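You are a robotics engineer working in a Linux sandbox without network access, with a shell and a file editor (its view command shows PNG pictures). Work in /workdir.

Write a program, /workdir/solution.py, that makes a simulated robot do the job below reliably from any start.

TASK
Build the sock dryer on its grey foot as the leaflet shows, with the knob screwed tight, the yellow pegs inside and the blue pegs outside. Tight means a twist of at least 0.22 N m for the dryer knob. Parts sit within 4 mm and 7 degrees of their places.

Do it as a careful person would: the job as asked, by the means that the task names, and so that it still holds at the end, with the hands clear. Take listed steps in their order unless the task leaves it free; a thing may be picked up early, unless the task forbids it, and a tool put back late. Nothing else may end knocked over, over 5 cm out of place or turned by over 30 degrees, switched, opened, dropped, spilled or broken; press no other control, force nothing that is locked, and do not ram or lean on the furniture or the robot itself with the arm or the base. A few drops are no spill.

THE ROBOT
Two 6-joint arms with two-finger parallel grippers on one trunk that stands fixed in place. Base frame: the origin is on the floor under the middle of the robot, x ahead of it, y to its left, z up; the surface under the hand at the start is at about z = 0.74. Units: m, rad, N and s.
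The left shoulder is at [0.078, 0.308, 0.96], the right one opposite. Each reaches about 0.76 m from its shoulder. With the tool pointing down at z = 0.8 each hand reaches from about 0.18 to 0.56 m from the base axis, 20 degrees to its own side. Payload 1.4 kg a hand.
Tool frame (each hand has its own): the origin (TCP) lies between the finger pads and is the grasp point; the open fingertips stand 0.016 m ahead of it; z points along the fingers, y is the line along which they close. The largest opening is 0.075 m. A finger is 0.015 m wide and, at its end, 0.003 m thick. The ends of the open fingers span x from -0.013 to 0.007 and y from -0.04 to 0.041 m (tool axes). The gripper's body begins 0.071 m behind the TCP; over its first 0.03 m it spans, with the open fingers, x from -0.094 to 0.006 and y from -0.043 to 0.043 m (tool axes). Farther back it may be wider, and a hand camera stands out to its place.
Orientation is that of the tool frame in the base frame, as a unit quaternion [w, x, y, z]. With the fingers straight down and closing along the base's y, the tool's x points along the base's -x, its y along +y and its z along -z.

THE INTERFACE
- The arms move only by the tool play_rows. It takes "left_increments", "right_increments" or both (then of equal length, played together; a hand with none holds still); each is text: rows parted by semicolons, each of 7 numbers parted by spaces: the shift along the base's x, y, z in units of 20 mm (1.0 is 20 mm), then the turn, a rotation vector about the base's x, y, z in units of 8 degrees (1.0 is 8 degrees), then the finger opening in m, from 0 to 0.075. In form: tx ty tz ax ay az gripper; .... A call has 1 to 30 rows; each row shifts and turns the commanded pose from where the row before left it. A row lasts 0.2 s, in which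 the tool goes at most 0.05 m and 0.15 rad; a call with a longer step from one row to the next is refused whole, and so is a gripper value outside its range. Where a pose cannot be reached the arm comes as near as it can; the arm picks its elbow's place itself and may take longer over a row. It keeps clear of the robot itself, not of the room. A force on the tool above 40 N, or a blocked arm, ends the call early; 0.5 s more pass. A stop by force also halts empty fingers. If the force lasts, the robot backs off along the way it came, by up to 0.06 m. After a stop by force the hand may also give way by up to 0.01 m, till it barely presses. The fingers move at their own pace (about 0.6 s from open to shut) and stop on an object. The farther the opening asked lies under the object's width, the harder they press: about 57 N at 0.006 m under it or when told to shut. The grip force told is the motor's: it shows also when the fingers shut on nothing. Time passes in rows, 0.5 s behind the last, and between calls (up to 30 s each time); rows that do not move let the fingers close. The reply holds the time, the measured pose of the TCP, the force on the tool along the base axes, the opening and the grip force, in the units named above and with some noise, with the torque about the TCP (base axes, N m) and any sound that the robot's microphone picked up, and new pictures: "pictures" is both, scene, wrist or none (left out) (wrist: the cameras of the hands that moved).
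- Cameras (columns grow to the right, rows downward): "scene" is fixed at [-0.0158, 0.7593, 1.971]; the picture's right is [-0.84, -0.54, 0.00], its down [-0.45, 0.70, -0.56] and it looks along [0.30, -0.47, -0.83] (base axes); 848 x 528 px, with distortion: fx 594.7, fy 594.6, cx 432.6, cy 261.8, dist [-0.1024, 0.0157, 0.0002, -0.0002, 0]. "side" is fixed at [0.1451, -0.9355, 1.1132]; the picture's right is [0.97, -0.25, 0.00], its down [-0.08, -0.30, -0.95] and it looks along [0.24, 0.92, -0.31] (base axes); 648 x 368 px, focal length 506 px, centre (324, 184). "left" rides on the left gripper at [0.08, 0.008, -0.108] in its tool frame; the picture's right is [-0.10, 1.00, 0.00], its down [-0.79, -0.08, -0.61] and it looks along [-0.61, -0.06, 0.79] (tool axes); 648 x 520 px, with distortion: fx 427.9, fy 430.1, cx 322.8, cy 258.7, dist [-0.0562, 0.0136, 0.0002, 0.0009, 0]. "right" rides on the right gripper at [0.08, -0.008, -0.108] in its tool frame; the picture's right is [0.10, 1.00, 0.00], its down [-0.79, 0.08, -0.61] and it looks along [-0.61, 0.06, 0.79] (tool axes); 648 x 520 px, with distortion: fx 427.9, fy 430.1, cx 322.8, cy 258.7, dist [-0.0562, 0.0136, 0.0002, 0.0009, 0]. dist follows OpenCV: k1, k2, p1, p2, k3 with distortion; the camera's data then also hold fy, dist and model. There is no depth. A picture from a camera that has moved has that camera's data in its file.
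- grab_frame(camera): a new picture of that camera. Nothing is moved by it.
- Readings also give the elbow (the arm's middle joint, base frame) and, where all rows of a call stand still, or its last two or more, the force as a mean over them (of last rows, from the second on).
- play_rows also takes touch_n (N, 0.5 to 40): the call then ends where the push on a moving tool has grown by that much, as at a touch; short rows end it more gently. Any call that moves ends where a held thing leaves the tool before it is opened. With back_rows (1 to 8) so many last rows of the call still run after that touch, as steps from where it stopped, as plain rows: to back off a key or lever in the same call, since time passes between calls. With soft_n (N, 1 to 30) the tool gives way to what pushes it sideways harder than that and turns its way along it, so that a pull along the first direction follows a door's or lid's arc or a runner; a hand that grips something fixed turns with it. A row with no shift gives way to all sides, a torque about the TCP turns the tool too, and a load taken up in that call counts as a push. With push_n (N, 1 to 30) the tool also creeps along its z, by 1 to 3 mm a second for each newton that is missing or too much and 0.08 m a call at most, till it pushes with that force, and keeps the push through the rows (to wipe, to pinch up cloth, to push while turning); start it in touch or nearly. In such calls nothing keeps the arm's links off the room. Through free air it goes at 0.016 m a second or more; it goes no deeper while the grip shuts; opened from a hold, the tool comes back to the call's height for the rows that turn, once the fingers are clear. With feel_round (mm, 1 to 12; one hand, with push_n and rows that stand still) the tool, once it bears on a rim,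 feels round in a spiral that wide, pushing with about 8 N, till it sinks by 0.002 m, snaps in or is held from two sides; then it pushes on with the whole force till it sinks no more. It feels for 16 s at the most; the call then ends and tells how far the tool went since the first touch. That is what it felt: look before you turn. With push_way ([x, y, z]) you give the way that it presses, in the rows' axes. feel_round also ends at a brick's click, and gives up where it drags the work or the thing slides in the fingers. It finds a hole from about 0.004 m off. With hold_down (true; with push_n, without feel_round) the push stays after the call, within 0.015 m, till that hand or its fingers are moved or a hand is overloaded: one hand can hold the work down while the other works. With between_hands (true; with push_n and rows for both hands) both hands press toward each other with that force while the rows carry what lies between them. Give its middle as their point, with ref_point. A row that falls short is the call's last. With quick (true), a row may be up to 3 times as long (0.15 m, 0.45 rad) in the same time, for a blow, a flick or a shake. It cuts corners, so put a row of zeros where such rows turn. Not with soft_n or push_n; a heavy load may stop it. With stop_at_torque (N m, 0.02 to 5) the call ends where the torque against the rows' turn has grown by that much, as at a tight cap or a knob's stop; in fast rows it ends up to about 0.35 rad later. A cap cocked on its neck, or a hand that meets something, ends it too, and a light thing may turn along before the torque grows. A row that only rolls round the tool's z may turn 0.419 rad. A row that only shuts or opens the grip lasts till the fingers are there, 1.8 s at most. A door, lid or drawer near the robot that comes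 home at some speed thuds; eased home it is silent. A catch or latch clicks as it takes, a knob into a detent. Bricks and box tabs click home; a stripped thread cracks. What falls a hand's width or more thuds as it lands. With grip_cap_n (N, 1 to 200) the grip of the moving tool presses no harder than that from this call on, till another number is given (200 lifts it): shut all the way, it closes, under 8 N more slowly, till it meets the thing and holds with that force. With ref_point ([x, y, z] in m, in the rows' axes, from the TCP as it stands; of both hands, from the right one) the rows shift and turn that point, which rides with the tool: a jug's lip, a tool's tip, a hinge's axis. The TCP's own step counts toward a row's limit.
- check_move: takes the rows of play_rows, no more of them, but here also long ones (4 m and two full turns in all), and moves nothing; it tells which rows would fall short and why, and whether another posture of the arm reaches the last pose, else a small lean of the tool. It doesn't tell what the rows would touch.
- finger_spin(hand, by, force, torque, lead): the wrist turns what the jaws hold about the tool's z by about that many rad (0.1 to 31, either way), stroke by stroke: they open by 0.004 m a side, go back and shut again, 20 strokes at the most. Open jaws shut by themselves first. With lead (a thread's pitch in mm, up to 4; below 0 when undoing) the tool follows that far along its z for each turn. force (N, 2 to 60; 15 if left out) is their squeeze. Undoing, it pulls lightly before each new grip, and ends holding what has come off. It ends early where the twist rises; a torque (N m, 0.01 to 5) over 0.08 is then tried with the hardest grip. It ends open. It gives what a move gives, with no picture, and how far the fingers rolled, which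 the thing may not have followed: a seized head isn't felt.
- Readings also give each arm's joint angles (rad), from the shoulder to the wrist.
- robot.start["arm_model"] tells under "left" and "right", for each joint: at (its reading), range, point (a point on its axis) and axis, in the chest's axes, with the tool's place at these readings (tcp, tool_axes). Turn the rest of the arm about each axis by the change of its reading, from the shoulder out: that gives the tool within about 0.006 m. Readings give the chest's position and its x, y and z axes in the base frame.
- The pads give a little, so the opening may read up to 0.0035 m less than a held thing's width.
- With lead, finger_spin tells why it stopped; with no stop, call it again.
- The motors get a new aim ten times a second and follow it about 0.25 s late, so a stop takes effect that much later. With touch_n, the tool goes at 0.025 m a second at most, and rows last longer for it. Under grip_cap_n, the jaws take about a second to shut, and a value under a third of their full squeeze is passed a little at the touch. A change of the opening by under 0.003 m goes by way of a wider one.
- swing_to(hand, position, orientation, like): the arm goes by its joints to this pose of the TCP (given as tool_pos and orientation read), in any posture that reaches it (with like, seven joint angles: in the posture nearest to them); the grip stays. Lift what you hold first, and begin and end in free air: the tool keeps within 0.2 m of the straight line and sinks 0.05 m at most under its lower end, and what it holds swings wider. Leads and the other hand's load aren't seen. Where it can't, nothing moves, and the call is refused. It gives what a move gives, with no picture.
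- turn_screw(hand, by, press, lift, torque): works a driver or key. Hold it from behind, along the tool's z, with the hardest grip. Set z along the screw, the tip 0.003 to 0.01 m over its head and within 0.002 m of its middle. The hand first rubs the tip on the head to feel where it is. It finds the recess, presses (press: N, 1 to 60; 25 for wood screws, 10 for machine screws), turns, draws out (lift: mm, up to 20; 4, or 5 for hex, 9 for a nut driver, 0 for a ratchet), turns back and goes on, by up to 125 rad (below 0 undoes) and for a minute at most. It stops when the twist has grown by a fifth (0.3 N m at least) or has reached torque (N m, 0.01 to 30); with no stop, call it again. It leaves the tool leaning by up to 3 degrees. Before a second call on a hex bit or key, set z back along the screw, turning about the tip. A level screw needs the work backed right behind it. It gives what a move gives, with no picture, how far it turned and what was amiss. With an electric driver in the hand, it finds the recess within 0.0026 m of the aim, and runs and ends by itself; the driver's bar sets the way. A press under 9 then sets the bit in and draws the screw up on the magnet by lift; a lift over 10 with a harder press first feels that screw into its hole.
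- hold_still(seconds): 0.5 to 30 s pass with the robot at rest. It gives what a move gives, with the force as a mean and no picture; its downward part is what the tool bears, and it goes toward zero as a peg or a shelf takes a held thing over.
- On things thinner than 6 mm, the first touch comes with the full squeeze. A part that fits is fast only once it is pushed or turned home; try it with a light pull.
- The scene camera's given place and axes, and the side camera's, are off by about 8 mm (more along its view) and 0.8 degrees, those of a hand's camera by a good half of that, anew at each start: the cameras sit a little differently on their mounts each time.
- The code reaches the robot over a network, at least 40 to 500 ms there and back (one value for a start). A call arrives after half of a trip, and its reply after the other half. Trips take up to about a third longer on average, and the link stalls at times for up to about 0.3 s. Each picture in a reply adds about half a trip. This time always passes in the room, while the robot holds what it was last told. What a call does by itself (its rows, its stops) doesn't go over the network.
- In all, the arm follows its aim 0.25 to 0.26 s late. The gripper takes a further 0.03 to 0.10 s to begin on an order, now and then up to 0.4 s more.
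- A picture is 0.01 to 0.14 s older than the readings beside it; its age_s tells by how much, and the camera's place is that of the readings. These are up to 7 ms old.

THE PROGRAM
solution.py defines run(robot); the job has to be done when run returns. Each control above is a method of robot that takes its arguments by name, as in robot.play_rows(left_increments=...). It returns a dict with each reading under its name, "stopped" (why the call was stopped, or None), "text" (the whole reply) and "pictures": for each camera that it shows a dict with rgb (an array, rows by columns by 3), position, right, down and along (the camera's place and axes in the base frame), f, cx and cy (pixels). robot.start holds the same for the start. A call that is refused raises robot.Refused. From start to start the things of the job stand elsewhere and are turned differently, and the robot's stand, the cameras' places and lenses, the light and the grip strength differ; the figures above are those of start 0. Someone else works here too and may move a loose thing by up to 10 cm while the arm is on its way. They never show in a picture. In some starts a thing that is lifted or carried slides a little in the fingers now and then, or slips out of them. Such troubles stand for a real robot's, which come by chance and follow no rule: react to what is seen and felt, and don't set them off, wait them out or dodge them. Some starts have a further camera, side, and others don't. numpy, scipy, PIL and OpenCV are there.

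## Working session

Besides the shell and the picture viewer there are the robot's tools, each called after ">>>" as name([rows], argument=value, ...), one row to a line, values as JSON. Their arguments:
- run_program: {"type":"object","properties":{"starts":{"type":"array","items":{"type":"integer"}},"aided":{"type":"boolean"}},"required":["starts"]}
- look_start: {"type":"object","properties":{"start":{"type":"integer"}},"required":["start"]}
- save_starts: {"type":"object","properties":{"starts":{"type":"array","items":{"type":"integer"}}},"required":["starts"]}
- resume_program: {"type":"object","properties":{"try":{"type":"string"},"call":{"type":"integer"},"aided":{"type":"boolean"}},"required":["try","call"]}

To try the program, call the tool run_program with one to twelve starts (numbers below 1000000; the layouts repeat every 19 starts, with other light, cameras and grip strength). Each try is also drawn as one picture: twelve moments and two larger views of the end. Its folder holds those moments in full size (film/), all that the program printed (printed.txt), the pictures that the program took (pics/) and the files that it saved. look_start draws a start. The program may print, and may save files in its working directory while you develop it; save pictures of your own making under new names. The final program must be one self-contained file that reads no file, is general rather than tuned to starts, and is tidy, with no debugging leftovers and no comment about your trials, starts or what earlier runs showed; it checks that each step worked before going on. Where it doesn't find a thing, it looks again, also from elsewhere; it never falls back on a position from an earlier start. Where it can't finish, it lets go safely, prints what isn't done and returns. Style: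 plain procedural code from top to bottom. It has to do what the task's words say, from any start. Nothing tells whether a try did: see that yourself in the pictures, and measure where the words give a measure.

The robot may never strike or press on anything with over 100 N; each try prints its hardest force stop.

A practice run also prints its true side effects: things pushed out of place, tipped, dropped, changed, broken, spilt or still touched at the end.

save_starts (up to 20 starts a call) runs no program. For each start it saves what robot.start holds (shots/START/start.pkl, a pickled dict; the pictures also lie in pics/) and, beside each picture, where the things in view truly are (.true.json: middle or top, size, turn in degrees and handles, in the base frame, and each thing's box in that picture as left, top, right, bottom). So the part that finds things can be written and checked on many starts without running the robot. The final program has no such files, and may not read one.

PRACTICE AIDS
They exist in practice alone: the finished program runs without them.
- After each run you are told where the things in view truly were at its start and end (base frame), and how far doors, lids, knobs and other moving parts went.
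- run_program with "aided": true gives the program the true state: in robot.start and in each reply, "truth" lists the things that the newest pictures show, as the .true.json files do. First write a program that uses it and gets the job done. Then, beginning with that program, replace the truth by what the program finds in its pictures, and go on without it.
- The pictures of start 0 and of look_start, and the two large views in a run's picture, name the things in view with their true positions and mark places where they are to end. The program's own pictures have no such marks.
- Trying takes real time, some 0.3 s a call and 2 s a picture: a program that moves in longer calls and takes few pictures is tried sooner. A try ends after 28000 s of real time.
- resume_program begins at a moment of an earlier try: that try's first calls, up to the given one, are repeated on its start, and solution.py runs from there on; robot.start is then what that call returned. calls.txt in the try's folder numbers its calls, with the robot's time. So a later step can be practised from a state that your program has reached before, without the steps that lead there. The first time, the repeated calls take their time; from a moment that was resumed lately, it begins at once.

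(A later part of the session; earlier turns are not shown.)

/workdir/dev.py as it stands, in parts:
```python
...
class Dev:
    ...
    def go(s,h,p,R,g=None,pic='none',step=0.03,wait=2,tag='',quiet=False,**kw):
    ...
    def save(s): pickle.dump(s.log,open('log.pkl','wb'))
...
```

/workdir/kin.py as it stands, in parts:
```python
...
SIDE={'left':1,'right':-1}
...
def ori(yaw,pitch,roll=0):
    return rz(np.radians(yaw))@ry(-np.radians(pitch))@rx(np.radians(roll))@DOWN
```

>>> run_program(starts=[2])

```text
start 2: the program ran to its end; ended at 78 s after 59 calls; force stops 0; side effects: none; picture: runs/004_start2/film.png
truly, at the start (base frame, m): dryer foot middle [0.455, 0.058, 0.766], turned 142.0 degrees; drip dish middle [0.318, 0.337, 0.753], turned -94.0 degrees; square post middle [0.539, 0.274, 0.855], turned -75.0 degrees; dryer hub middle [0.501, 0.397, 0.751], turned 36.0 degrees; dryer arm middle [0.22, -0.305, 0.759], turned -86.0 degrees; yellow sock peg middle [0.487, -0.135, 0.788], turned -102.0 degrees; blue sock peg middle [0.534, -0.145, 0.788], turned -102.0 degrees; dryer arm middle [0.268, -0.301, 0.759], turned -86.0 degrees; yellow sock peg middle [0.477, -0.18, 0.788], turned -102.0 degrees; blue sock peg middle [0.524, -0.19, 0.788], turned -102.0 degrees; dryer arm middle [0.257, -0.049, 0.749], turned -162.0 degrees; yellow sock peg middle [0.515, -0.235, 0.788], turned -102.0 degrees; blue sock peg middle [0.468, -0.225, 0.788], turned -102.0 degrees; dryer arm middle [0.285, -0.141, 0.749], turned 167.0 degrees; yellow sock peg middle [0.506, -0.28, 0.788], turned -102.0 degrees; blue sock peg middle [0.459, -0.27, 0.788], turned -102.0 degrees
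truly, at the end (base frame, m): dryer foot middle [0.455, 0.058, 0.766], turned 142.0 degrees; drip dish middle [0.318, 0.337, 0.753], turned -94.0 degrees; square post middle [0.539, 0.274, 0.855], turned -75.0 degrees; dryer hub middle [0.501, 0.397, 0.751], turned 36.0 degrees; dryer arm middle [0.22, -0.305, 0.759], turned -86.0 degrees; yellow sock peg middle [0.487, -0.135, 0.788], turned -102.0 degrees; blue sock peg middle [0.534, -0.145, 0.788], turned -102.0 degrees; dryer arm middle [0.268, -0.301, 0.759], turned -86.0 degrees; yellow sock peg middle [0.477, -0.18, 0.788], turned -102.0 degrees; blue sock peg middle [0.524, -0.19, 0.788], turned -102.0 degrees; dryer arm middle [0.257, -0.049, 0.749], turned -162.0 degrees; yellow sock peg middle [0.515, -0.235, 0.788], turned -102.0 degrees; blue sock peg middle [0.468, -0.225, 0.788], turned -102.0 degrees; dryer arm middle [0.285, -0.141, 0.749], turned 167.0 degrees; yellow sock peg middle [0.506, -0.28, 0.788], turned -102.0 degrees; blue sock peg middle [0.459, -0.27, 0.788], turned -102.0 degrees
 -3.9] [0.31 0.18 0.28] F [2.49, -1.69, 0.58] w 0.0746 None
 left err [ 3.2 -2.1 -3.9] [0.31 0.18 0.28] F [2.32, -1.62, 0.63] w 0.0746 None
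 left err [ 3.4 -2.  -3.1] [0.29 0.07 0.28] F [2.99, -1.82, 0.84] w 0.0746 None
 left err [ 1.9 -1.9 -4. ] [0.41 0.3  0.43] F [2.22, -1.71, 0.67] w 0.0746 None
 left err [ 1.3 -1.9 -4.1] [0.43 0.41 0.43] F [1.75, -1.9, 0.77] w 0.0746 None
 left err [ 2.2 -1.2 -4.1] [0.43 0.41 0.43] F [2.12, -1.64, 0.63] w 0.0746 None
 left err [ 2. -1. -4.] [0.43 0.41 0.43] F [2.68, -2.41, 1.08] w 0.0746 None
 left err [ 1.8 -0.2 -4. ] [0.46 0.41 0.32] F [1.78, -1.19, 0.61] w 0.0746 None
 left err [ 1.8  0.5 -4.1] [0.46 0.41 0.32] F [0.83, -0.99, 0.22] w 0.0746 None
 left err [ 1.1  0.6 -4. ] [0.49 0.37 0.19] F [0.27, -0.09, -0.05] w 0.0746 None
 left err [ 0.8  1.1 -3.9] [0.52 0.37 0.08] F [0.27, 0.22, -0.78] w 0.0746 None
 left err [ 1.1  1.8 -3.8] [0.52 0.37 0.08] F [0.06, 0.38, -0.69] w 0.0746 None
 left err [ 0.5  2.1 -3.7] [ 0.55  0.36 -0.03] F [-0.24, 0.78, -1.01] w 0.0746 None
 left err [ 0.1  2.2 -3.8] [ 0.44  0.38 -0.06] F [-1.12, 1.43, -1.0] w 0.0746 None
 left err [-0.3  1.9 -3.7] [ 0.31  0.29 -0.08] F [-0.78, 0.85, -1.61] w 0.0746 None
 left err [ 0.   1.3 -2.9] [ 0.17  0.17 -0.13] F [-1.84, 1.13, -1.21] w 0.0746 None
 left err [ 0.7  1.  -3.4] [ 0.16  0.06 -0.12] F [-1.54, 1.27, -1.57] w 0.0746 None
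 left err [ 0.8  0.9 -2.9] [ 0.11 -0.04 -0.01] F [-0.96, 1.49, -1.19] w 0.0746 None
 left err [ 0.4  1.1 -3.6] [ 0.26  0.05 -0.09] F [-1.68, 1.08, -1.51] w 0.0746 None
 left err [ 0.3  1.2 -4.2] [ 0.31  0.29 -0.08] F [-1.04, 1.06, -1.7] w 0.0746 None
 left err [ 0.8  0.8 -3.1] [ 0.16  0.06 -0.12] F [-1.68, 1.59, -1.5] w 0.0746 None
 left err [ 0.9  0.5 -2.4] [ 0.16  0.06 -0.12] F [-1.76, 1.39, -1.59] w 0.0746 None
 left err [ 0.9  0.4 -3.3] [ 0.16  0.06 -0.12] F [-1.02, 1.32, -1.12] w 0.0746 None
 left err [ 0.9  0.3 -2.2] [ 0.14 -0.04 -0.11] F [-0.65, 0.86, -1.13] w 0.0746 None
 left err [ 0.9  0.3 -1.2] [ 0.14 -0.04 -0.11] F [0.3, 0.78, 0.01] w 0.0746 None
 left err [ 0.9  0.2 -0.3] [ 0.14 -0.04 -0.11] F [0.28, 0.21, 0.44] w 0.0746 None
 left err [0.9 0.2 0.7] [ 0.14 -0.04 -0.11] F [0.17, 0.3, -0.05] w 0.0746 None
 left err [1.1 0.2 1.4] [ 0.14 -0.04 -0.11] F [0.62, -0.55, 0.91] w 0.0746 None
 left err [1.1 0.2 2.4] [ 0.14 -0.04 -0.11] F [0.5, -0.41, 0.98] w 0.0746 None
 left err [0.2 0.9 0.9] [ 0.28  0.15 -0.1 ] F [0.4, 0.16, 0.75] w 0.0746 None
 left err [0.5 0.7 1.4] [ 0.26  0.05 -0.09] F [1.1, -0.07, 1.46] w 0.0746 None
```

```bash
cd /workdir/runs/004_start2; ls; head -48 printed.txt | cut -c1-120; python3 -c "
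import cv2,numpy as np,glob
fs=sorted(glob.glob('my_*.png'));print(fs)
ims=[cv2.imread(f)[::-1,::-1] for f in fs]
while len(ims)%3: ims.append(ims[0]*0)
cv2.imwrite('/workdir/v/a.png',np.vstack([np.hstack(ims[i:i+3]) for i in range(0,len(ims),3)]))"
```

```text
calls.txt
film
film.png
log.pkl
my_all_left.png
my_leaf1_left.png
my_leaf2_left.png
my_leaf4_left.png
my_leaf5_left.png
my_leaf8_left.png
pics
printed.txt
solution.py
 left err [-1.1 -2.2 -1.5] [-0.29  0.56  0.15] F [1.15, -1.56, 1.3] w 0.0746 None
all left err [-1.63 -0.9   4.65] [-0.4  -0.54  0.47] F [-4.97, 2.83, -2.99] w 0.0746 None
UNREACHABLE leaf0 [0.69 0.14 0.98]
leaf1 left err [ 0.56 -0.1   8.  ] [-0.39 -0.39  0.34] F [-0.08, -0.18, 0.91] w 0.0746 None
leaf2 left err [ 1.66  2.3  -6.8 ] [ 0.04  0.95 -0.11] F [4.43, -1.46, -0.29] w 0.0746 None
UNREACHABLE leaf3 [0.69 0.05 0.98]
leaf4 left err [-0.14  0.9   7.3 ] [-0.57 -0.39 -0.11] F [-4.94, 2.79, -0.98] w 0.0746 None
leaf5 left err [ 0.66  0.   -7.2 ] [-0.02  0.84 -0.26] F [5.48, -2.86, -0.02] w 0.0746 None
UNREACHABLE leaf6 [ 0.69 -0.03  0.98]
UNREACHABLE leaf7 [ 0.64 -0.03  0.92]
leaf8 left err [ 1.16 -1.1   4.  ] [-0.59 -0.03 -0.37] F [-3.39, 2.58, -0.6] w 0.0746 None
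 left err [ 5.  -4.1 -2.9] [ 0.05 -0.48  0.37] F [1.72, -1.69, 0.62] w 0.0746 None
 left err [ 5. -4. -3.] [ 0.05 -0.48  0.37] F [1.76, -1.36, 0.46] w 0.0746 None
 left err [ 4.9 -3.9 -3. ] [ 0.05 -0.48  0.37] F [1.52, -1.61, 0.5] w 0.0746 None
 left err [ 4.9 -3.9 -3. ] [ 0.07 -0.37  0.37] F [1.72, -1.33, 0.41] w 0.0746 None
 left err [ 3.9 -3.8 -3.1] [ 0.07 -0.37  0.37] F [1.21, -1.09, 0.39] w 0.0746 None
 left err [ 2.  -3.3 -3.5] [ 0.14 -0.16  0.25] F [-0.25, -0.09, -0.35] w 0.0746 None
 left err [ 1.8 -1.4 -3.6] [ 0.24 -0.03  0.4 ] F [-0.87, 0.23, -1.22] w 0.0746 None
 left err [ 1.1 -1.2 -3.6] [ 0.27 -0.04  0.29] F [-1.77, 0.45, -1.23] w 0.0746 None
 left err [ 0.1 -1.2 -3.3] [ 0.19 -0.14  0.51] F [-2.38, 0.94, -1.47] w 0.0746 None
 left err [-0.2 -1.2 -1.9] [ 0.11 -0.12  0.37] F [-2.36, 0.99, -1.07] w 0.0746 None
 left err [-0.8 -0.7 -1.9] [ 0.11 -0.12  0.37] F [-2.5, 0.45, -1.18] w 0.0746 None
 left err [-0.3 -0.6  0. ] [ 0.05 -0.48  0.37] F [-2.97, 1.03, -1.88] w 0.0746 None
 left err [ 0.7 -0.8  0.1] [ 0.05 -0.48  0.37] F [-0.95, 0.29, -0.57] w 0.0746 None
 left err [ 1.6 -0.7  0.1] [ 0.05 -0.48  0.37] F [0.18, -0.39, 0.05] w 0.0746 None
 left err [ 2.4 -1.1  0.2] [ 0.05 -0.48  0.37] F [0.63, -0.78, 0.62] w 0.0746 None
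 left err [ 3.  -1.3  0.1] [ 0.05 -0.48  0.37] F [1.9, -0.98, 0.62] w 0.0746 None
 left err [ 3.8 -1.5  0.1] [-0.03 -0.46  0.23] F [1.49, -0.86, 0.94] w 0.0746 None
 left err [ 4.1 -2.  -0.5] [-0.01 -0.36  0.23] F [2.2, -1.24, 0.92] w 0.0746 None
 left err [ 3.2 -0.9 -3.3] [0.32 0.07 0.18] F [2.45, -1.32, 1.11] w 0.0746 None
 left err [ 4.2 -0.8 -2.9] [ 0.3  -0.04  0.18] F [2.33, -1.13, 0.58] w 0.0746 None
 left err [ 3.2 -0.7 -3.8] [0.34 0.17 0.17] F [2.29, -1.28, 1.22] w 0.0746 None
 left err [ 3.2 -1.1 -3.9] [0.31 0.18 0.28] F [2.49, -1.69, 0.58] w 0.0746 None
 left err [ 3.2 -2.1 -3.9] [0.31 0.18 0.28] F [2.32, -1.62, 0.63] w 0.0746 None
 left err [ 3.4 -2.  -3.1] [0.29 0.07 0.28] F [2.99, -1.82, 0.84] w 0.0746 None
 left err [ 1.9 -1.9 -4. ] [0.41 0.3  0.43] F [2.22, -1.71, 0.67] w 0.0746 None
 left err [ 1.3 -1.9 -4.1] [0.43 0.41 0.43] F [1.75, -1.9, 0.77] w 0.0746 None
 left err [ 2.2 -1.2 -4.1] [0.43 0.41 0.43] F [2.12, -1.64, 0.63] w 0.0746 None
 left err [ 2. -1. -4.] [0.43 0.41 0.43] F [2.68, -2.41, 1.08] w 0.0746 None
 left err [ 1.8 -0.2 -4. ] [0.46 0.41 0.32] F [1.78, -1.19, 0.61] w 0.0746 None
 left err [ 1.8  0.5 -4.1] [0.46 0.41 0.32] F [0.83, -0.99, 0.22] w 0.0746 None
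 left err [ 1.1  0.6 -4. ] [0.49 0.37 0.19] F [0.27, -0.09, -0.05] w 0.0746 None
 left err [ 0.8  1.1 -3.9] [0.52 0.37 0.08] F [0.27, 0.22, -0.78] w 0.0746 None
 left err [ 1.1  1.8 -3.8] [0.52 0.37 0.08] F [0.06, 0.38, -0.69] w 0.0746 None
 left err [ 0.5  2.1 -3.7] [ 0.55  0.36 -0.03] F [-0.24, 0.78, -1.01] w 0.0746 None
 left err [ 0.1  2.2 -3.8] [ 0.44  0.38 -0.06] F [-1.12, 1.43, -1.0] w 0.0746 None
 left err [-0.3  1.9 -3.7] [ 0.31  0.29 -0.08] F [-0.78, 0.85, -1.61] w 0.0746 None
 left err [ 0.   1.3 -2.9] [ 0.17  0.17 -0.13] F [-1.84, 1.13, -1.21] w 0.0746 None
['my_all_left.png', 'my_leaf1_left.png', 'my_leaf2_left.png', 'my_leaf4_left.png', 'my_leaf5_left.png', 'my_leaf8_left.png']
```

View /workdir/v/a.png

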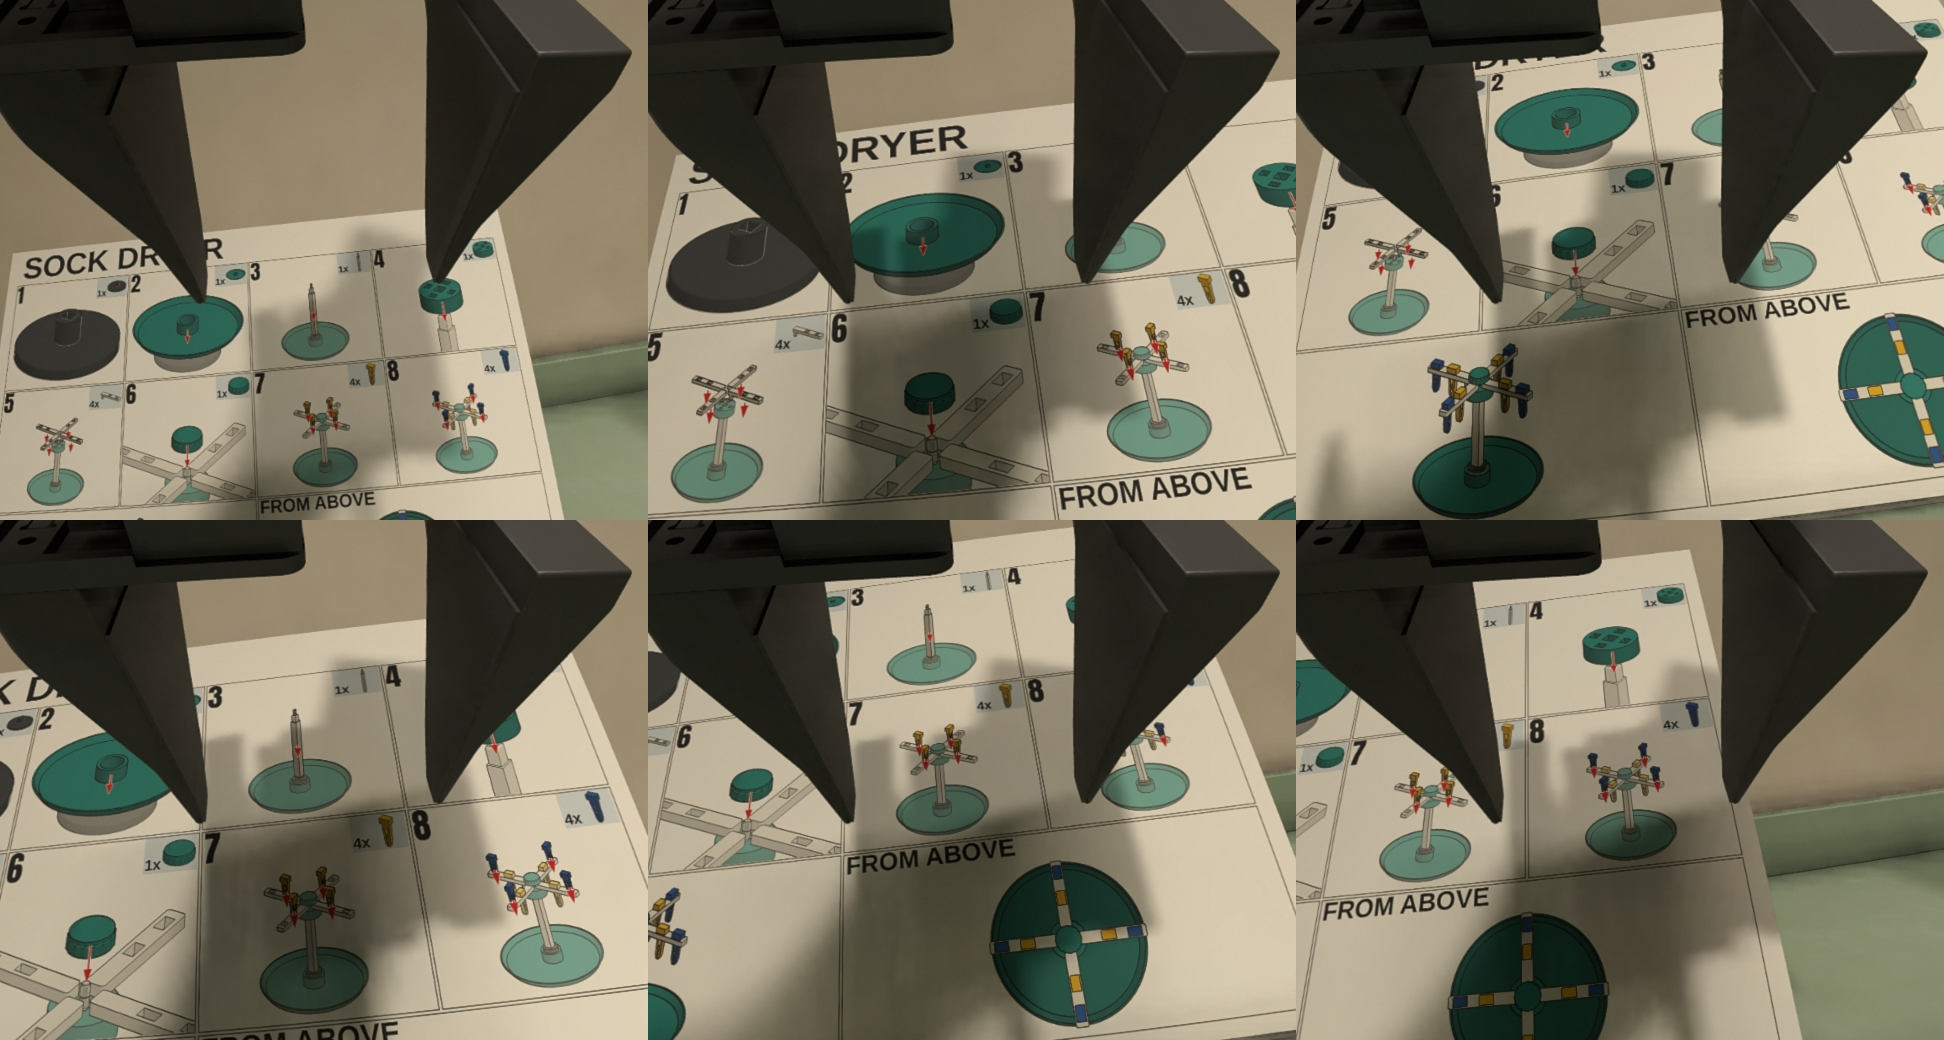

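```bash
cd /workdir; cat >> dev.py <<'E'
def lookat(h,t,d,yaw,pitch,up=0.0,roll=0):
    R=ori(yaw,pitch,roll); c=np.array([0.08,0.008*SIDE[h],-0.108]); al=np.array([-0.61,-0.06*SIDE[h],0.79]); dn=np.array([-0.79,-0.08*SIDE[h],-0.61])
    v=al-up*dn; v/=np.linalg.norm(v)
    return np.array(t)-R@(c+d*v),R
E
cat > solution.py <<'E'
import sys; sys.path.insert(0,'/workdir')
from dev import *
def run(robot):
    D=Dev(robot)
    def see(h,tag,t,views):
        for i,(d,yaw,pitch,up) in enumerate(views):
            p,R=lookat(h,t,d,yaw,pitch,up)
            D.go(h,p,R,pic='wrist',tag=f'{tag}{i}')
    L='left';Rr='right'
    D.go(Rr,[0.25,-0.35,0.95],ori(0,0))
    see(L,'foot',[0.455,0.058,0.785],[(0.2,-30,0,0.2),(0.17,-30,-10,0),(0.17,-30,25,0.2),(0.18,-70,0,0.2),(0.18,10,0,0.2)])
    D.go(L,[0.3,0.2,0.92],ori(0,0))
    see(L,'dish',[0.318,0.337,0.76],[(0.28,0,-10,0.2),(0.17,0,-20,0),(0.17,0,20,0.2),(0.18,50,10,0.2)])
    D.go(L,[0.35,0.4,0.88],ori(0,0))
    see(L,'hub',[0.501,0.397,0.76],[(0.17,20,-5,0.1),(0.16,20,10,0.1),(0.17,20,35,0.2),(0.17,50,5,0.1)])
    see(L,'knob',[0.65,0.37,0.75],[(0.2,10,30,0.2),(0.17,10,30,0.1),(0.17,10,45,0.2)])
    D.go(L,[0.4,0.4,0.9],ori(0,10))
    D.go(L,[0.4,0.27,0.92],ori(0,10))
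    see(L,'postb',[0.539,0.274,0.79],[(0.22,0,20,0.2),(0.2,0,40,0.2)])
    see(L,'postt',[0.539,0.274,0.93],[(0.19,0,45,0.2),(0.17,-15,50,0.1),(0.17,25,50,0.1)])
    D.go(L,[0.4,0.27,1.02],ori(0,25))
    see(L,'postu',[0.539,0.274,0.95],[(0.18,0,25,0.2)])
    D.go(L,[0.3,0.3,1.0],ori(0,10))
    see(Rr,'rack',[0.26,-0.303,0.77],[(0.2,0,-30,0.1),(0.17,0,0,0.2),(0.18,60,0,0.2),(0.18,-60,0,0.2)])
    D.go(Rr,[0.27,-0.2,0.88],ori(20,0))
    see(Rr,'side',[0.285,-0.141,0.75],[(0.19,30,-30,0.1),(0.17,77,-10,0.1),(0.17,77,15,0.2),(0.18,-13,0,0.2),(0.18,-55,10,0.2)])
    D.go(Rr,[0.35,-0.2,0.9],ori(0,0))
    see(Rr,'pegs',[0.497,-0.207,0.81],[(0.25,0,0,0.2),(0.17,-12,0,0.1),(0.19,-12,35,0.2),(0.22,60,15,0.2)])
    D.go(Rr,[0.35,-0.2,0.95],ori(0,0))
    D.save()
E
cat > sheet.py <<'E'
import cv2,numpy as np,glob,sys
# usage: sheet.py out cols scale files...
out,cols,sc=sys.argv[1],int(sys.argv[2]),float(sys.argv[3])
ims=[]
for f in sys.argv[4:]:
    im=cv2.imread(f)
    if im.shape[:2]==(520,648): im=im[::-1,::-1].copy()
    im=cv2.resize(im,None,fx=sc,fy=sc,interpolation=cv2.INTER_AREA if sc<1 else cv2.INTER_CUBIC)
    cv2.putText(im,f.split('/')[-1][:-4],(5,15),0,0.5,(0,255,255),1); ims.append(im)
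H=max(i.shape[0] for i in ims);W=max(i.shape[1] for i in ims)
ims=[cv2.copyMakeBorder(i,0,H-i.shape[0],0,W-i.shape[1],0) for i in ims]
while len(ims)%cols: ims.append(ims[0]*0)
cv2.imwrite(out,np.vstack([np.hstack(ims[i:i+cols]) for i in range(0,len(ims),cols)]))
E
```

```text
(no output)
```

>>> run_program(starts=[2])

```text
start 2: the program ran to its end; ended at 105 s after 44 calls; force stops 0; side effects: none; picture: runs/005_start2/film.png
truly, at the start (base frame, m): dryer foot middle [0.455, 0.058, 0.766], turned 142.0 degrees; drip dish middle [0.318, 0.337, 0.753], turned -94.0 degrees; square post middle [0.539, 0.274, 0.855], turned -75.0 degrees; dryer hub middle [0.501, 0.397, 0.751], turned 36.0 degrees; dryer arm middle [0.22, -0.305, 0.759], turned -86.0 degrees; yellow sock peg middle [0.487, -0.135, 0.788], turned -102.0 degrees; blue sock peg middle [0.534, -0.145, 0.788], turned -102.0 degrees; dryer arm middle [0.268, -0.301, 0.759], turned -86.0 degrees; yellow sock peg middle [0.477, -0.18, 0.788], turned -102.0 degrees; blue sock peg middle [0.524, -0.19, 0.788], turned -102.0 degrees; dryer arm middle [0.257, -0.049, 0.749], turned -162.0 degrees; yellow sock peg middle [0.515, -0.235, 0.788], turned -102.0 degrees; blue sock peg middle [0.468, -0.225, 0.788], turned -102.0 degrees; dryer arm middle [0.285, -0.141, 0.749], turned 167.0 degrees; yellow sock peg middle [0.506, -0.28, 0.788], turned -102.0 degrees; blue sock peg middle [0.459, -0.27, 0.788], turned -102.0 degrees
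truly, at the end (base frame, m): dryer foot middle [0.455, 0.058, 0.766], turned 142.0 degrees; drip dish middle [0.318, 0.337, 0.753], turned -94.0 degrees; square post middle [0.539, 0.274, 0.855], turned -75.0 degrees; dryer hub middle [0.501, 0.397, 0.751], turned 36.0 degrees; dryer arm middle [0.22, -0.305, 0.759], turned -86.0 degrees; yellow sock peg middle [0.487, -0.135, 0.788], turned -102.0 degrees; blue sock peg middle [0.534, -0.145, 0.788], turned -102.0 degrees; dryer arm middle [0.268, -0.301, 0.759], turned -86.0 degrees; yellow sock peg middle [0.477, -0.18, 0.788], turned -102.0 degrees; blue sock peg middle [0.524, -0.19, 0.788], turned -102.0 degrees; dryer arm middle [0.257, -0.049, 0.749], turned -162.0 degrees; yellow sock peg middle [0.515, -0.235, 0.788], turned -102.0 degrees; blue sock peg middle [0.468, -0.225, 0.788], turned -102.0 degrees; dryer arm middle [0.285, -0.141, 0.749], turned 167.0 degrees; yellow sock peg middle [0.506, -0.28, 0.788], turned -102.0 degrees; blue sock peg middle [0.459, -0.27, 0.788], turned -102.0 degrees
ob1 left err [-4.7   1.22  4.73] [-0.08  0.44  0.8 ] F [-5.2, -0.69, 0.56] w 0.0746 None
knob2 left err [-1.84  0.21 -6.98] [-0.6   0.98  0.22] F [3.46, 0.43, -1.17] w 0.0746 None
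 left err [-0.5 -1.6 -5.4] [-0.13  0.48  0.22] F [0.83, 0.14, -0.56] w 0.0746 None
 left err [-1.9 -0.7 -8.6] [-0.33  1.05 -0.14] F [-1.03, 0.06, -1.42] w 0.0746 None
postb0 left err [-4.84 -4.9   1.85] [-0.56  0.3  -0.1 ] F [-2.07, -0.03, -0.24] w 0.0746 None
postb1 left err [-0.75 -0.84 -4.  ] [-0.55  0.99  0.17] F [3.2, -0.32, -1.0] w 0.0746 None
postt0 left err [-1.57 -1.61 -8.96] [-0.34  0.8   0.23] F [-0.26, 0.45, -1.65] w 0.0746 None
postt1 left err [ 0.08 -2.36  5.4 ] [-0.14 -0.37  0.24] F [-0.67, -0.18, 1.18] w 0.0746 None
postt2 left err [-2.29 -0.78  2.3 ] [-0.33 -0.37 -0.09] F [-3.34, 1.4, -1.29] w 0.0746 None
 left err [-1.8 -2.1 -7.5] [0.06 0.87 0.25] F [-0.22, -0.62, -1.65] w 0.0746 None
postu0 left err [-2.98 -2.27  1.69] [ 0.04 -0.54  0.36] F [-4.53, 0.0, -2.74] w 0.0746 None
 left err [ 3.7 -2.  -0.8] [ 0.21 -0.44  0.25] F [2.51, -0.9, 1.57] w 0.0746 None
rack0 right err [ 0.16 -1.65  1.12] [-0.19 -0.57  0.17] F [-2.09, -0.08, -0.04] w 0.075 None
rack1 right err [ 0.22 -2.06 -0.38] [-0.34  0.46  0.23] F [2.1, -0.28, -0.45] w 0.075 None
rack2 right err [ 2.62 -0.44 -1.43] [ 0.02 -0.26 -0.92] F [1.67, -0.15, -0.31] w 0.075 None
rack3 right err [ 0.83  1.41 -0.33] [-0.2   0.11  0.67] F [2.56, 0.39, -0.71] w 0.075 None
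 right err [-2.6 -0.3 -1.9] [ 0.17 -0.32 -0.77] F [-1.48, -0.85, -0.49] w 0.075 None
side0 right err [ 0.08 -0.5   0.6 ] [-0.03 -0.79 -0.44] F [-1.87, -1.58, 0.29] w 0.075 None
side1 right err [-2.4   0.66 -3.3 ] [-0.13  0.7  -0.67] F [1.38, 0.75, -1.01] w 0.075 None
side2 right err [-1.78  0.88 -2.46] [-0.38  0.48 -0.3 ] F [1.27, 1.42, -0.83] w 0.075 None
side3 right err [-1.89  2.21  0.57] [ 0.76 -0.43  0.71] F [-2.15, -0.79, 0.13] w 0.075 None
side4 right err [ 0.63  2.73 -2.35] [0.2  0.34 0.16] F [2.07, 0.95, -0.95] w 0.075 None
 right err [-0.7  1.8 -1.1] [-0.46 -0.57 -0.34] F [-2.64, -0.26, -0.83] w 0.075 None
pegs0 right err [0.31 1.2  1.61] [-0.46 -0.8  -0.46] F [-4.94, -0.45, -1.17] w 0.075 None
pegs1 right err [0.62 3.23 6.47] [-0.02 -1.27  0.64] F [-0.14, 0.12, 1.04] w 0.075 None
pegs2 right err [-0.29  1.67 -3.69] [-0.1   0.51  0.28] F [2.85, 0.84, -0.14] w 0.075 None
pegs3 right err [-0.69  2.51  2.65] [ 0.01 -0.51 -0.15] F [-3.35, 0.52, -0.31] w 0.075 None
 right err [ 3.   2.3 -3.5] [ 0.34 -0.11  0.46] F [3.01, 0.76, 0.73] w 0.075 None
```

```bash
cd /workdir/runs/005_start2; python3 ../../sheet.py ../../v/a.png 3 1 my_foot[0-4]*.png my_dish[0-3]*.png;  python3 ../../sheet.py ../../v/b.png 3 1 my_hub[013]*.png my_knob[12]*.png my_postb1* my_postt[12]* my_postu0*
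```

```text
(no output)
```

View /workdir/v/a.png

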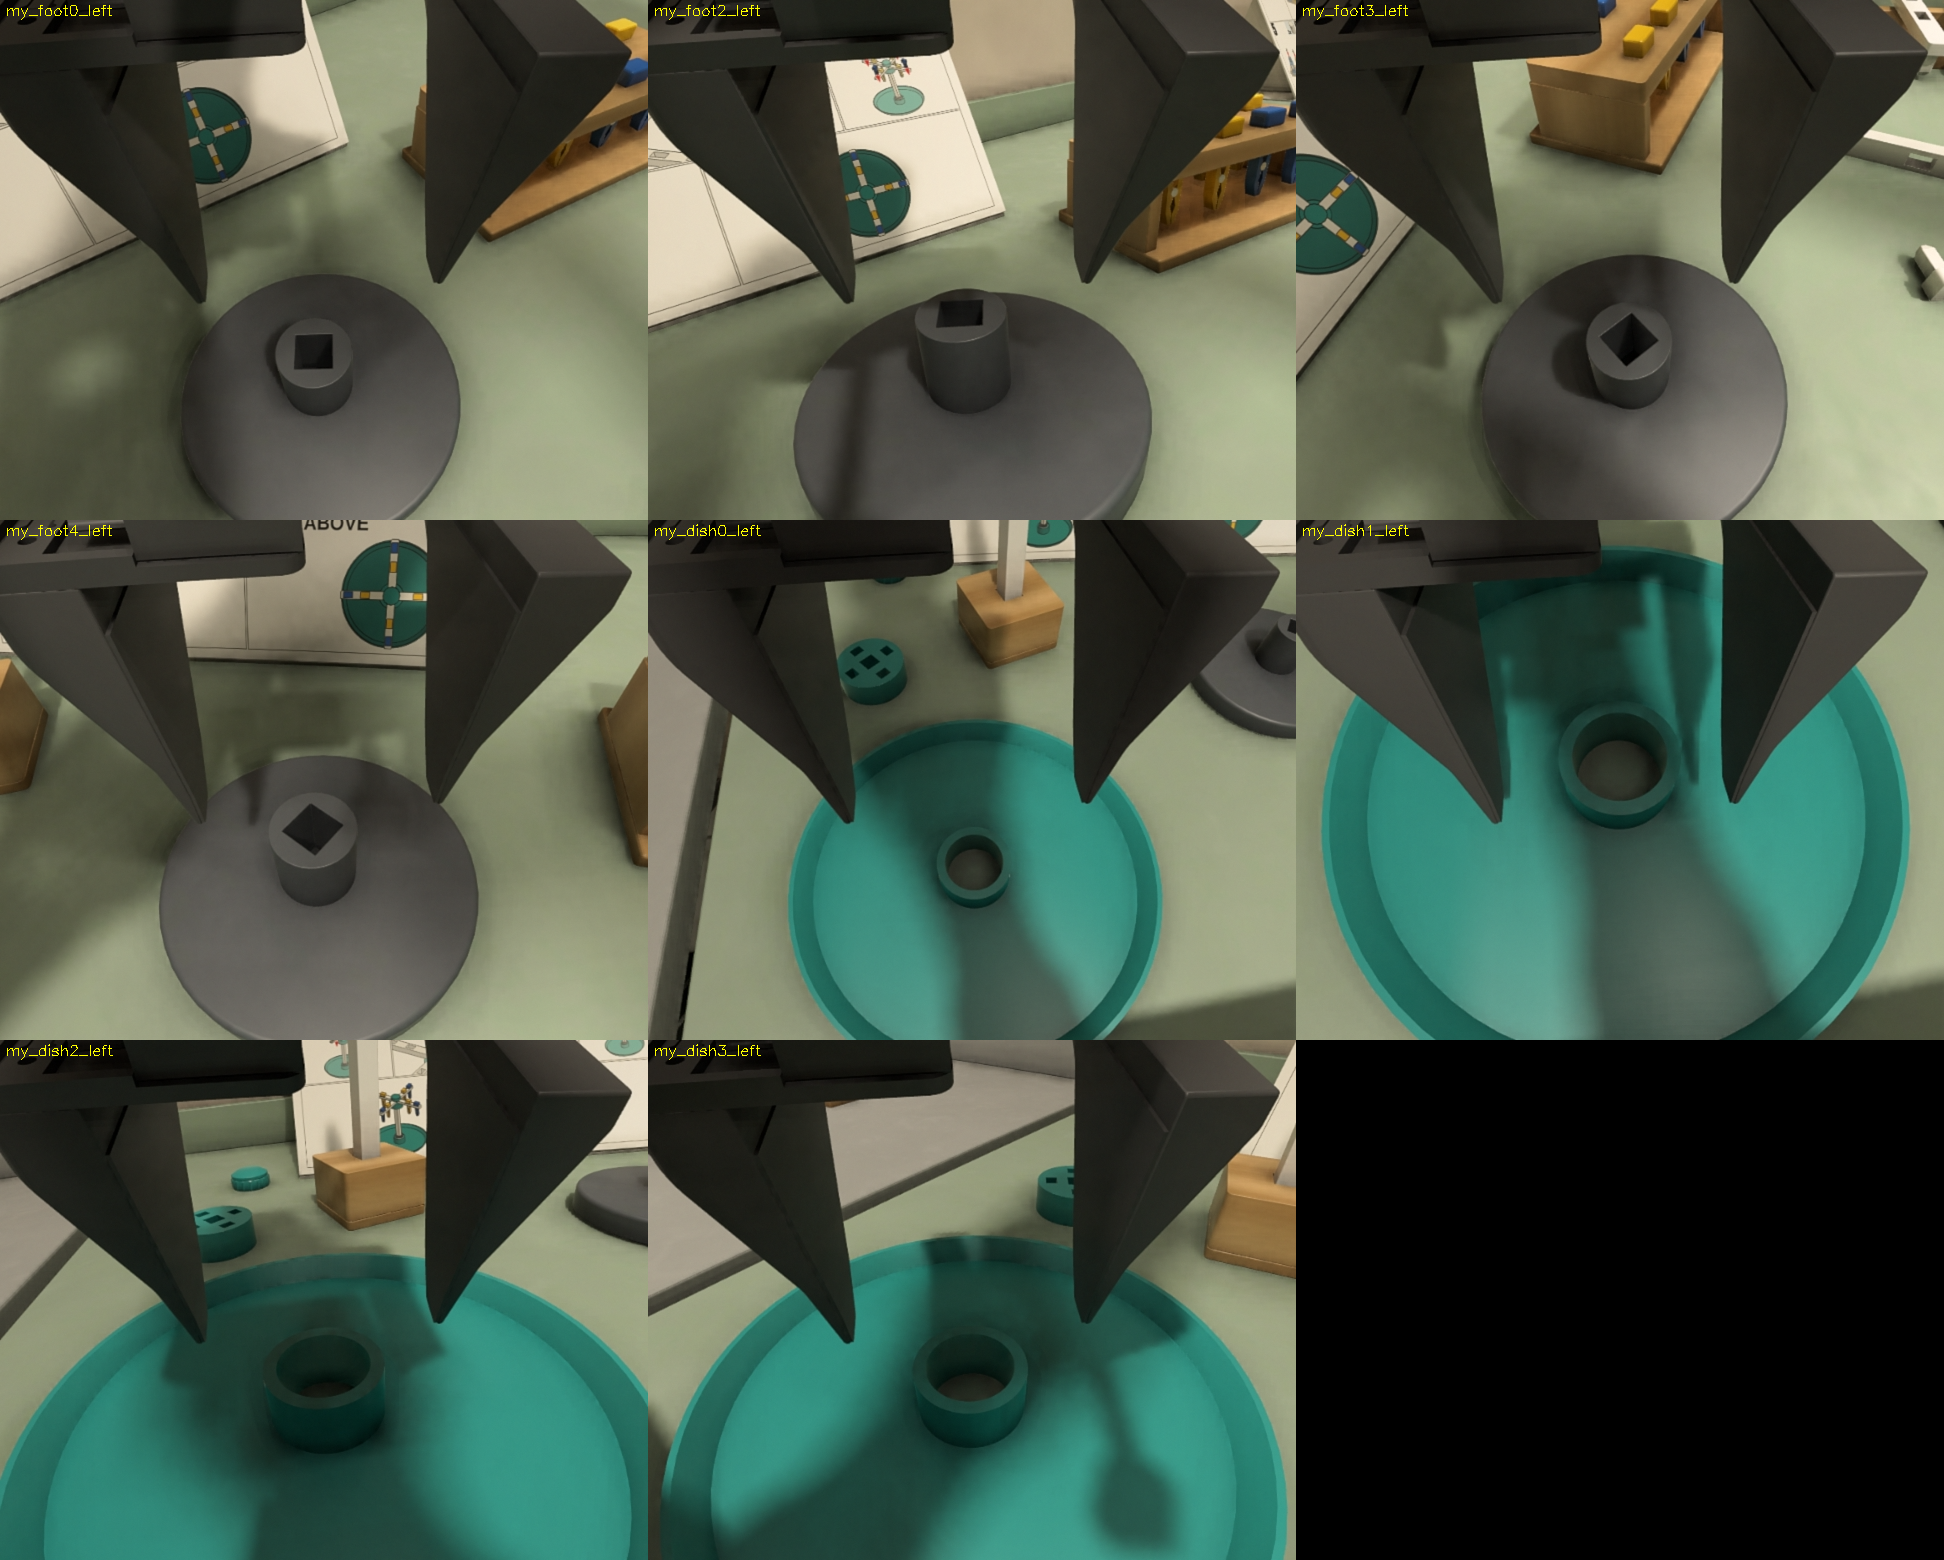

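View /workdir/v/b.png

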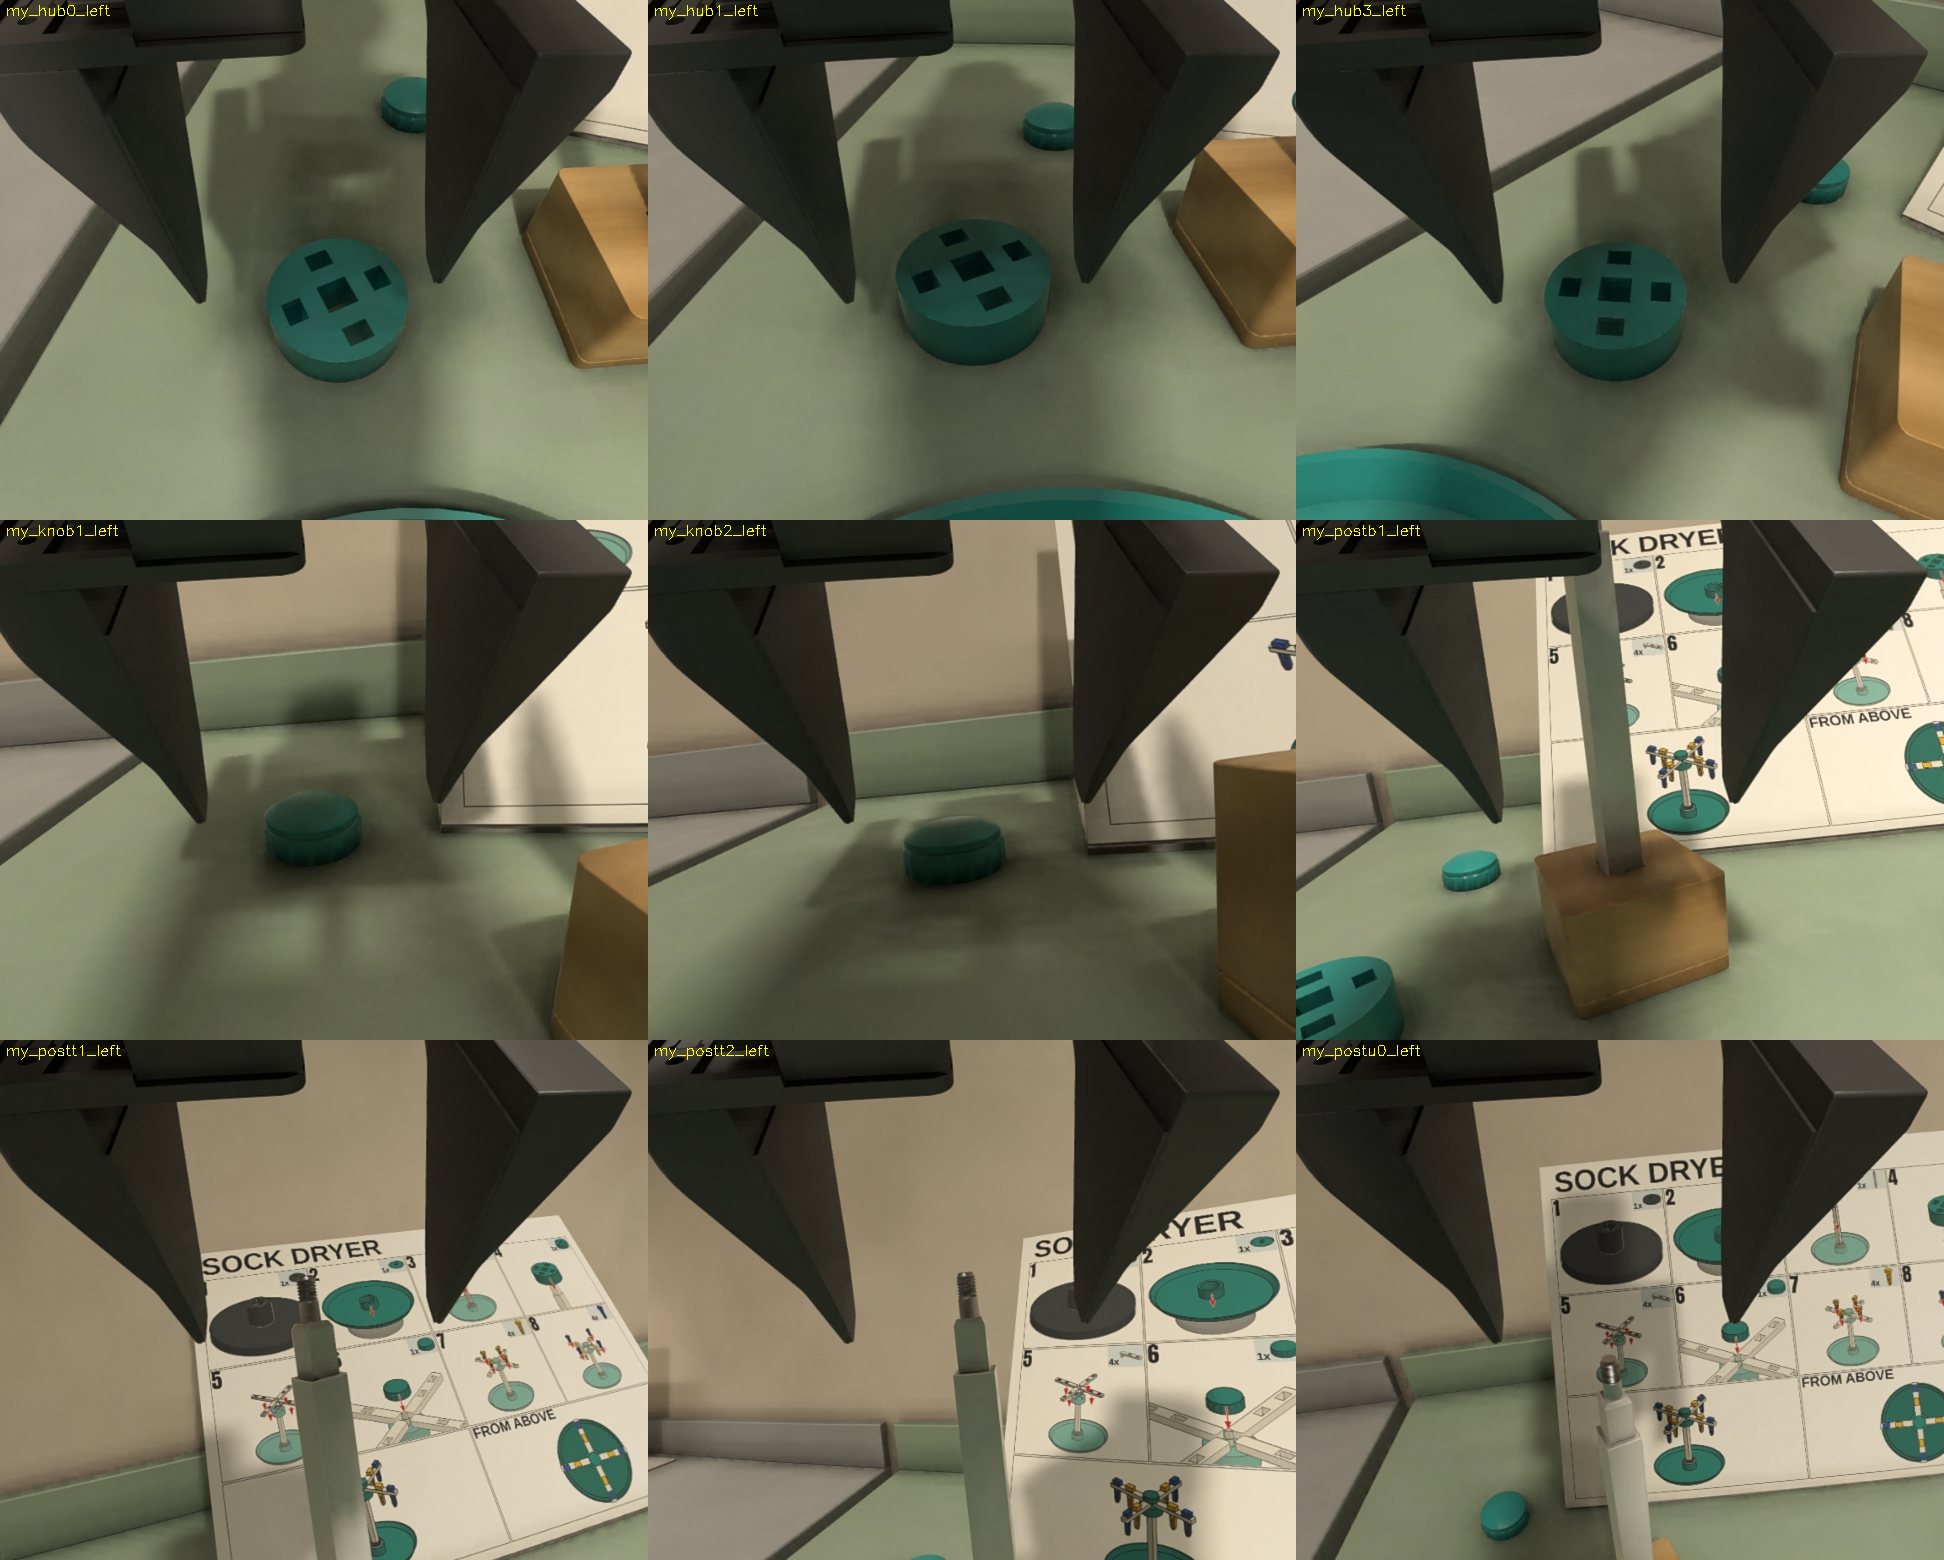

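```bash
cd /workdir/runs/005_start2; python3 ../../sheet.py ../../v/a.png 3 1 my_rack[012]*.png my_side[023]*.png my_pegs[123]*
```

```text
(no output)
```

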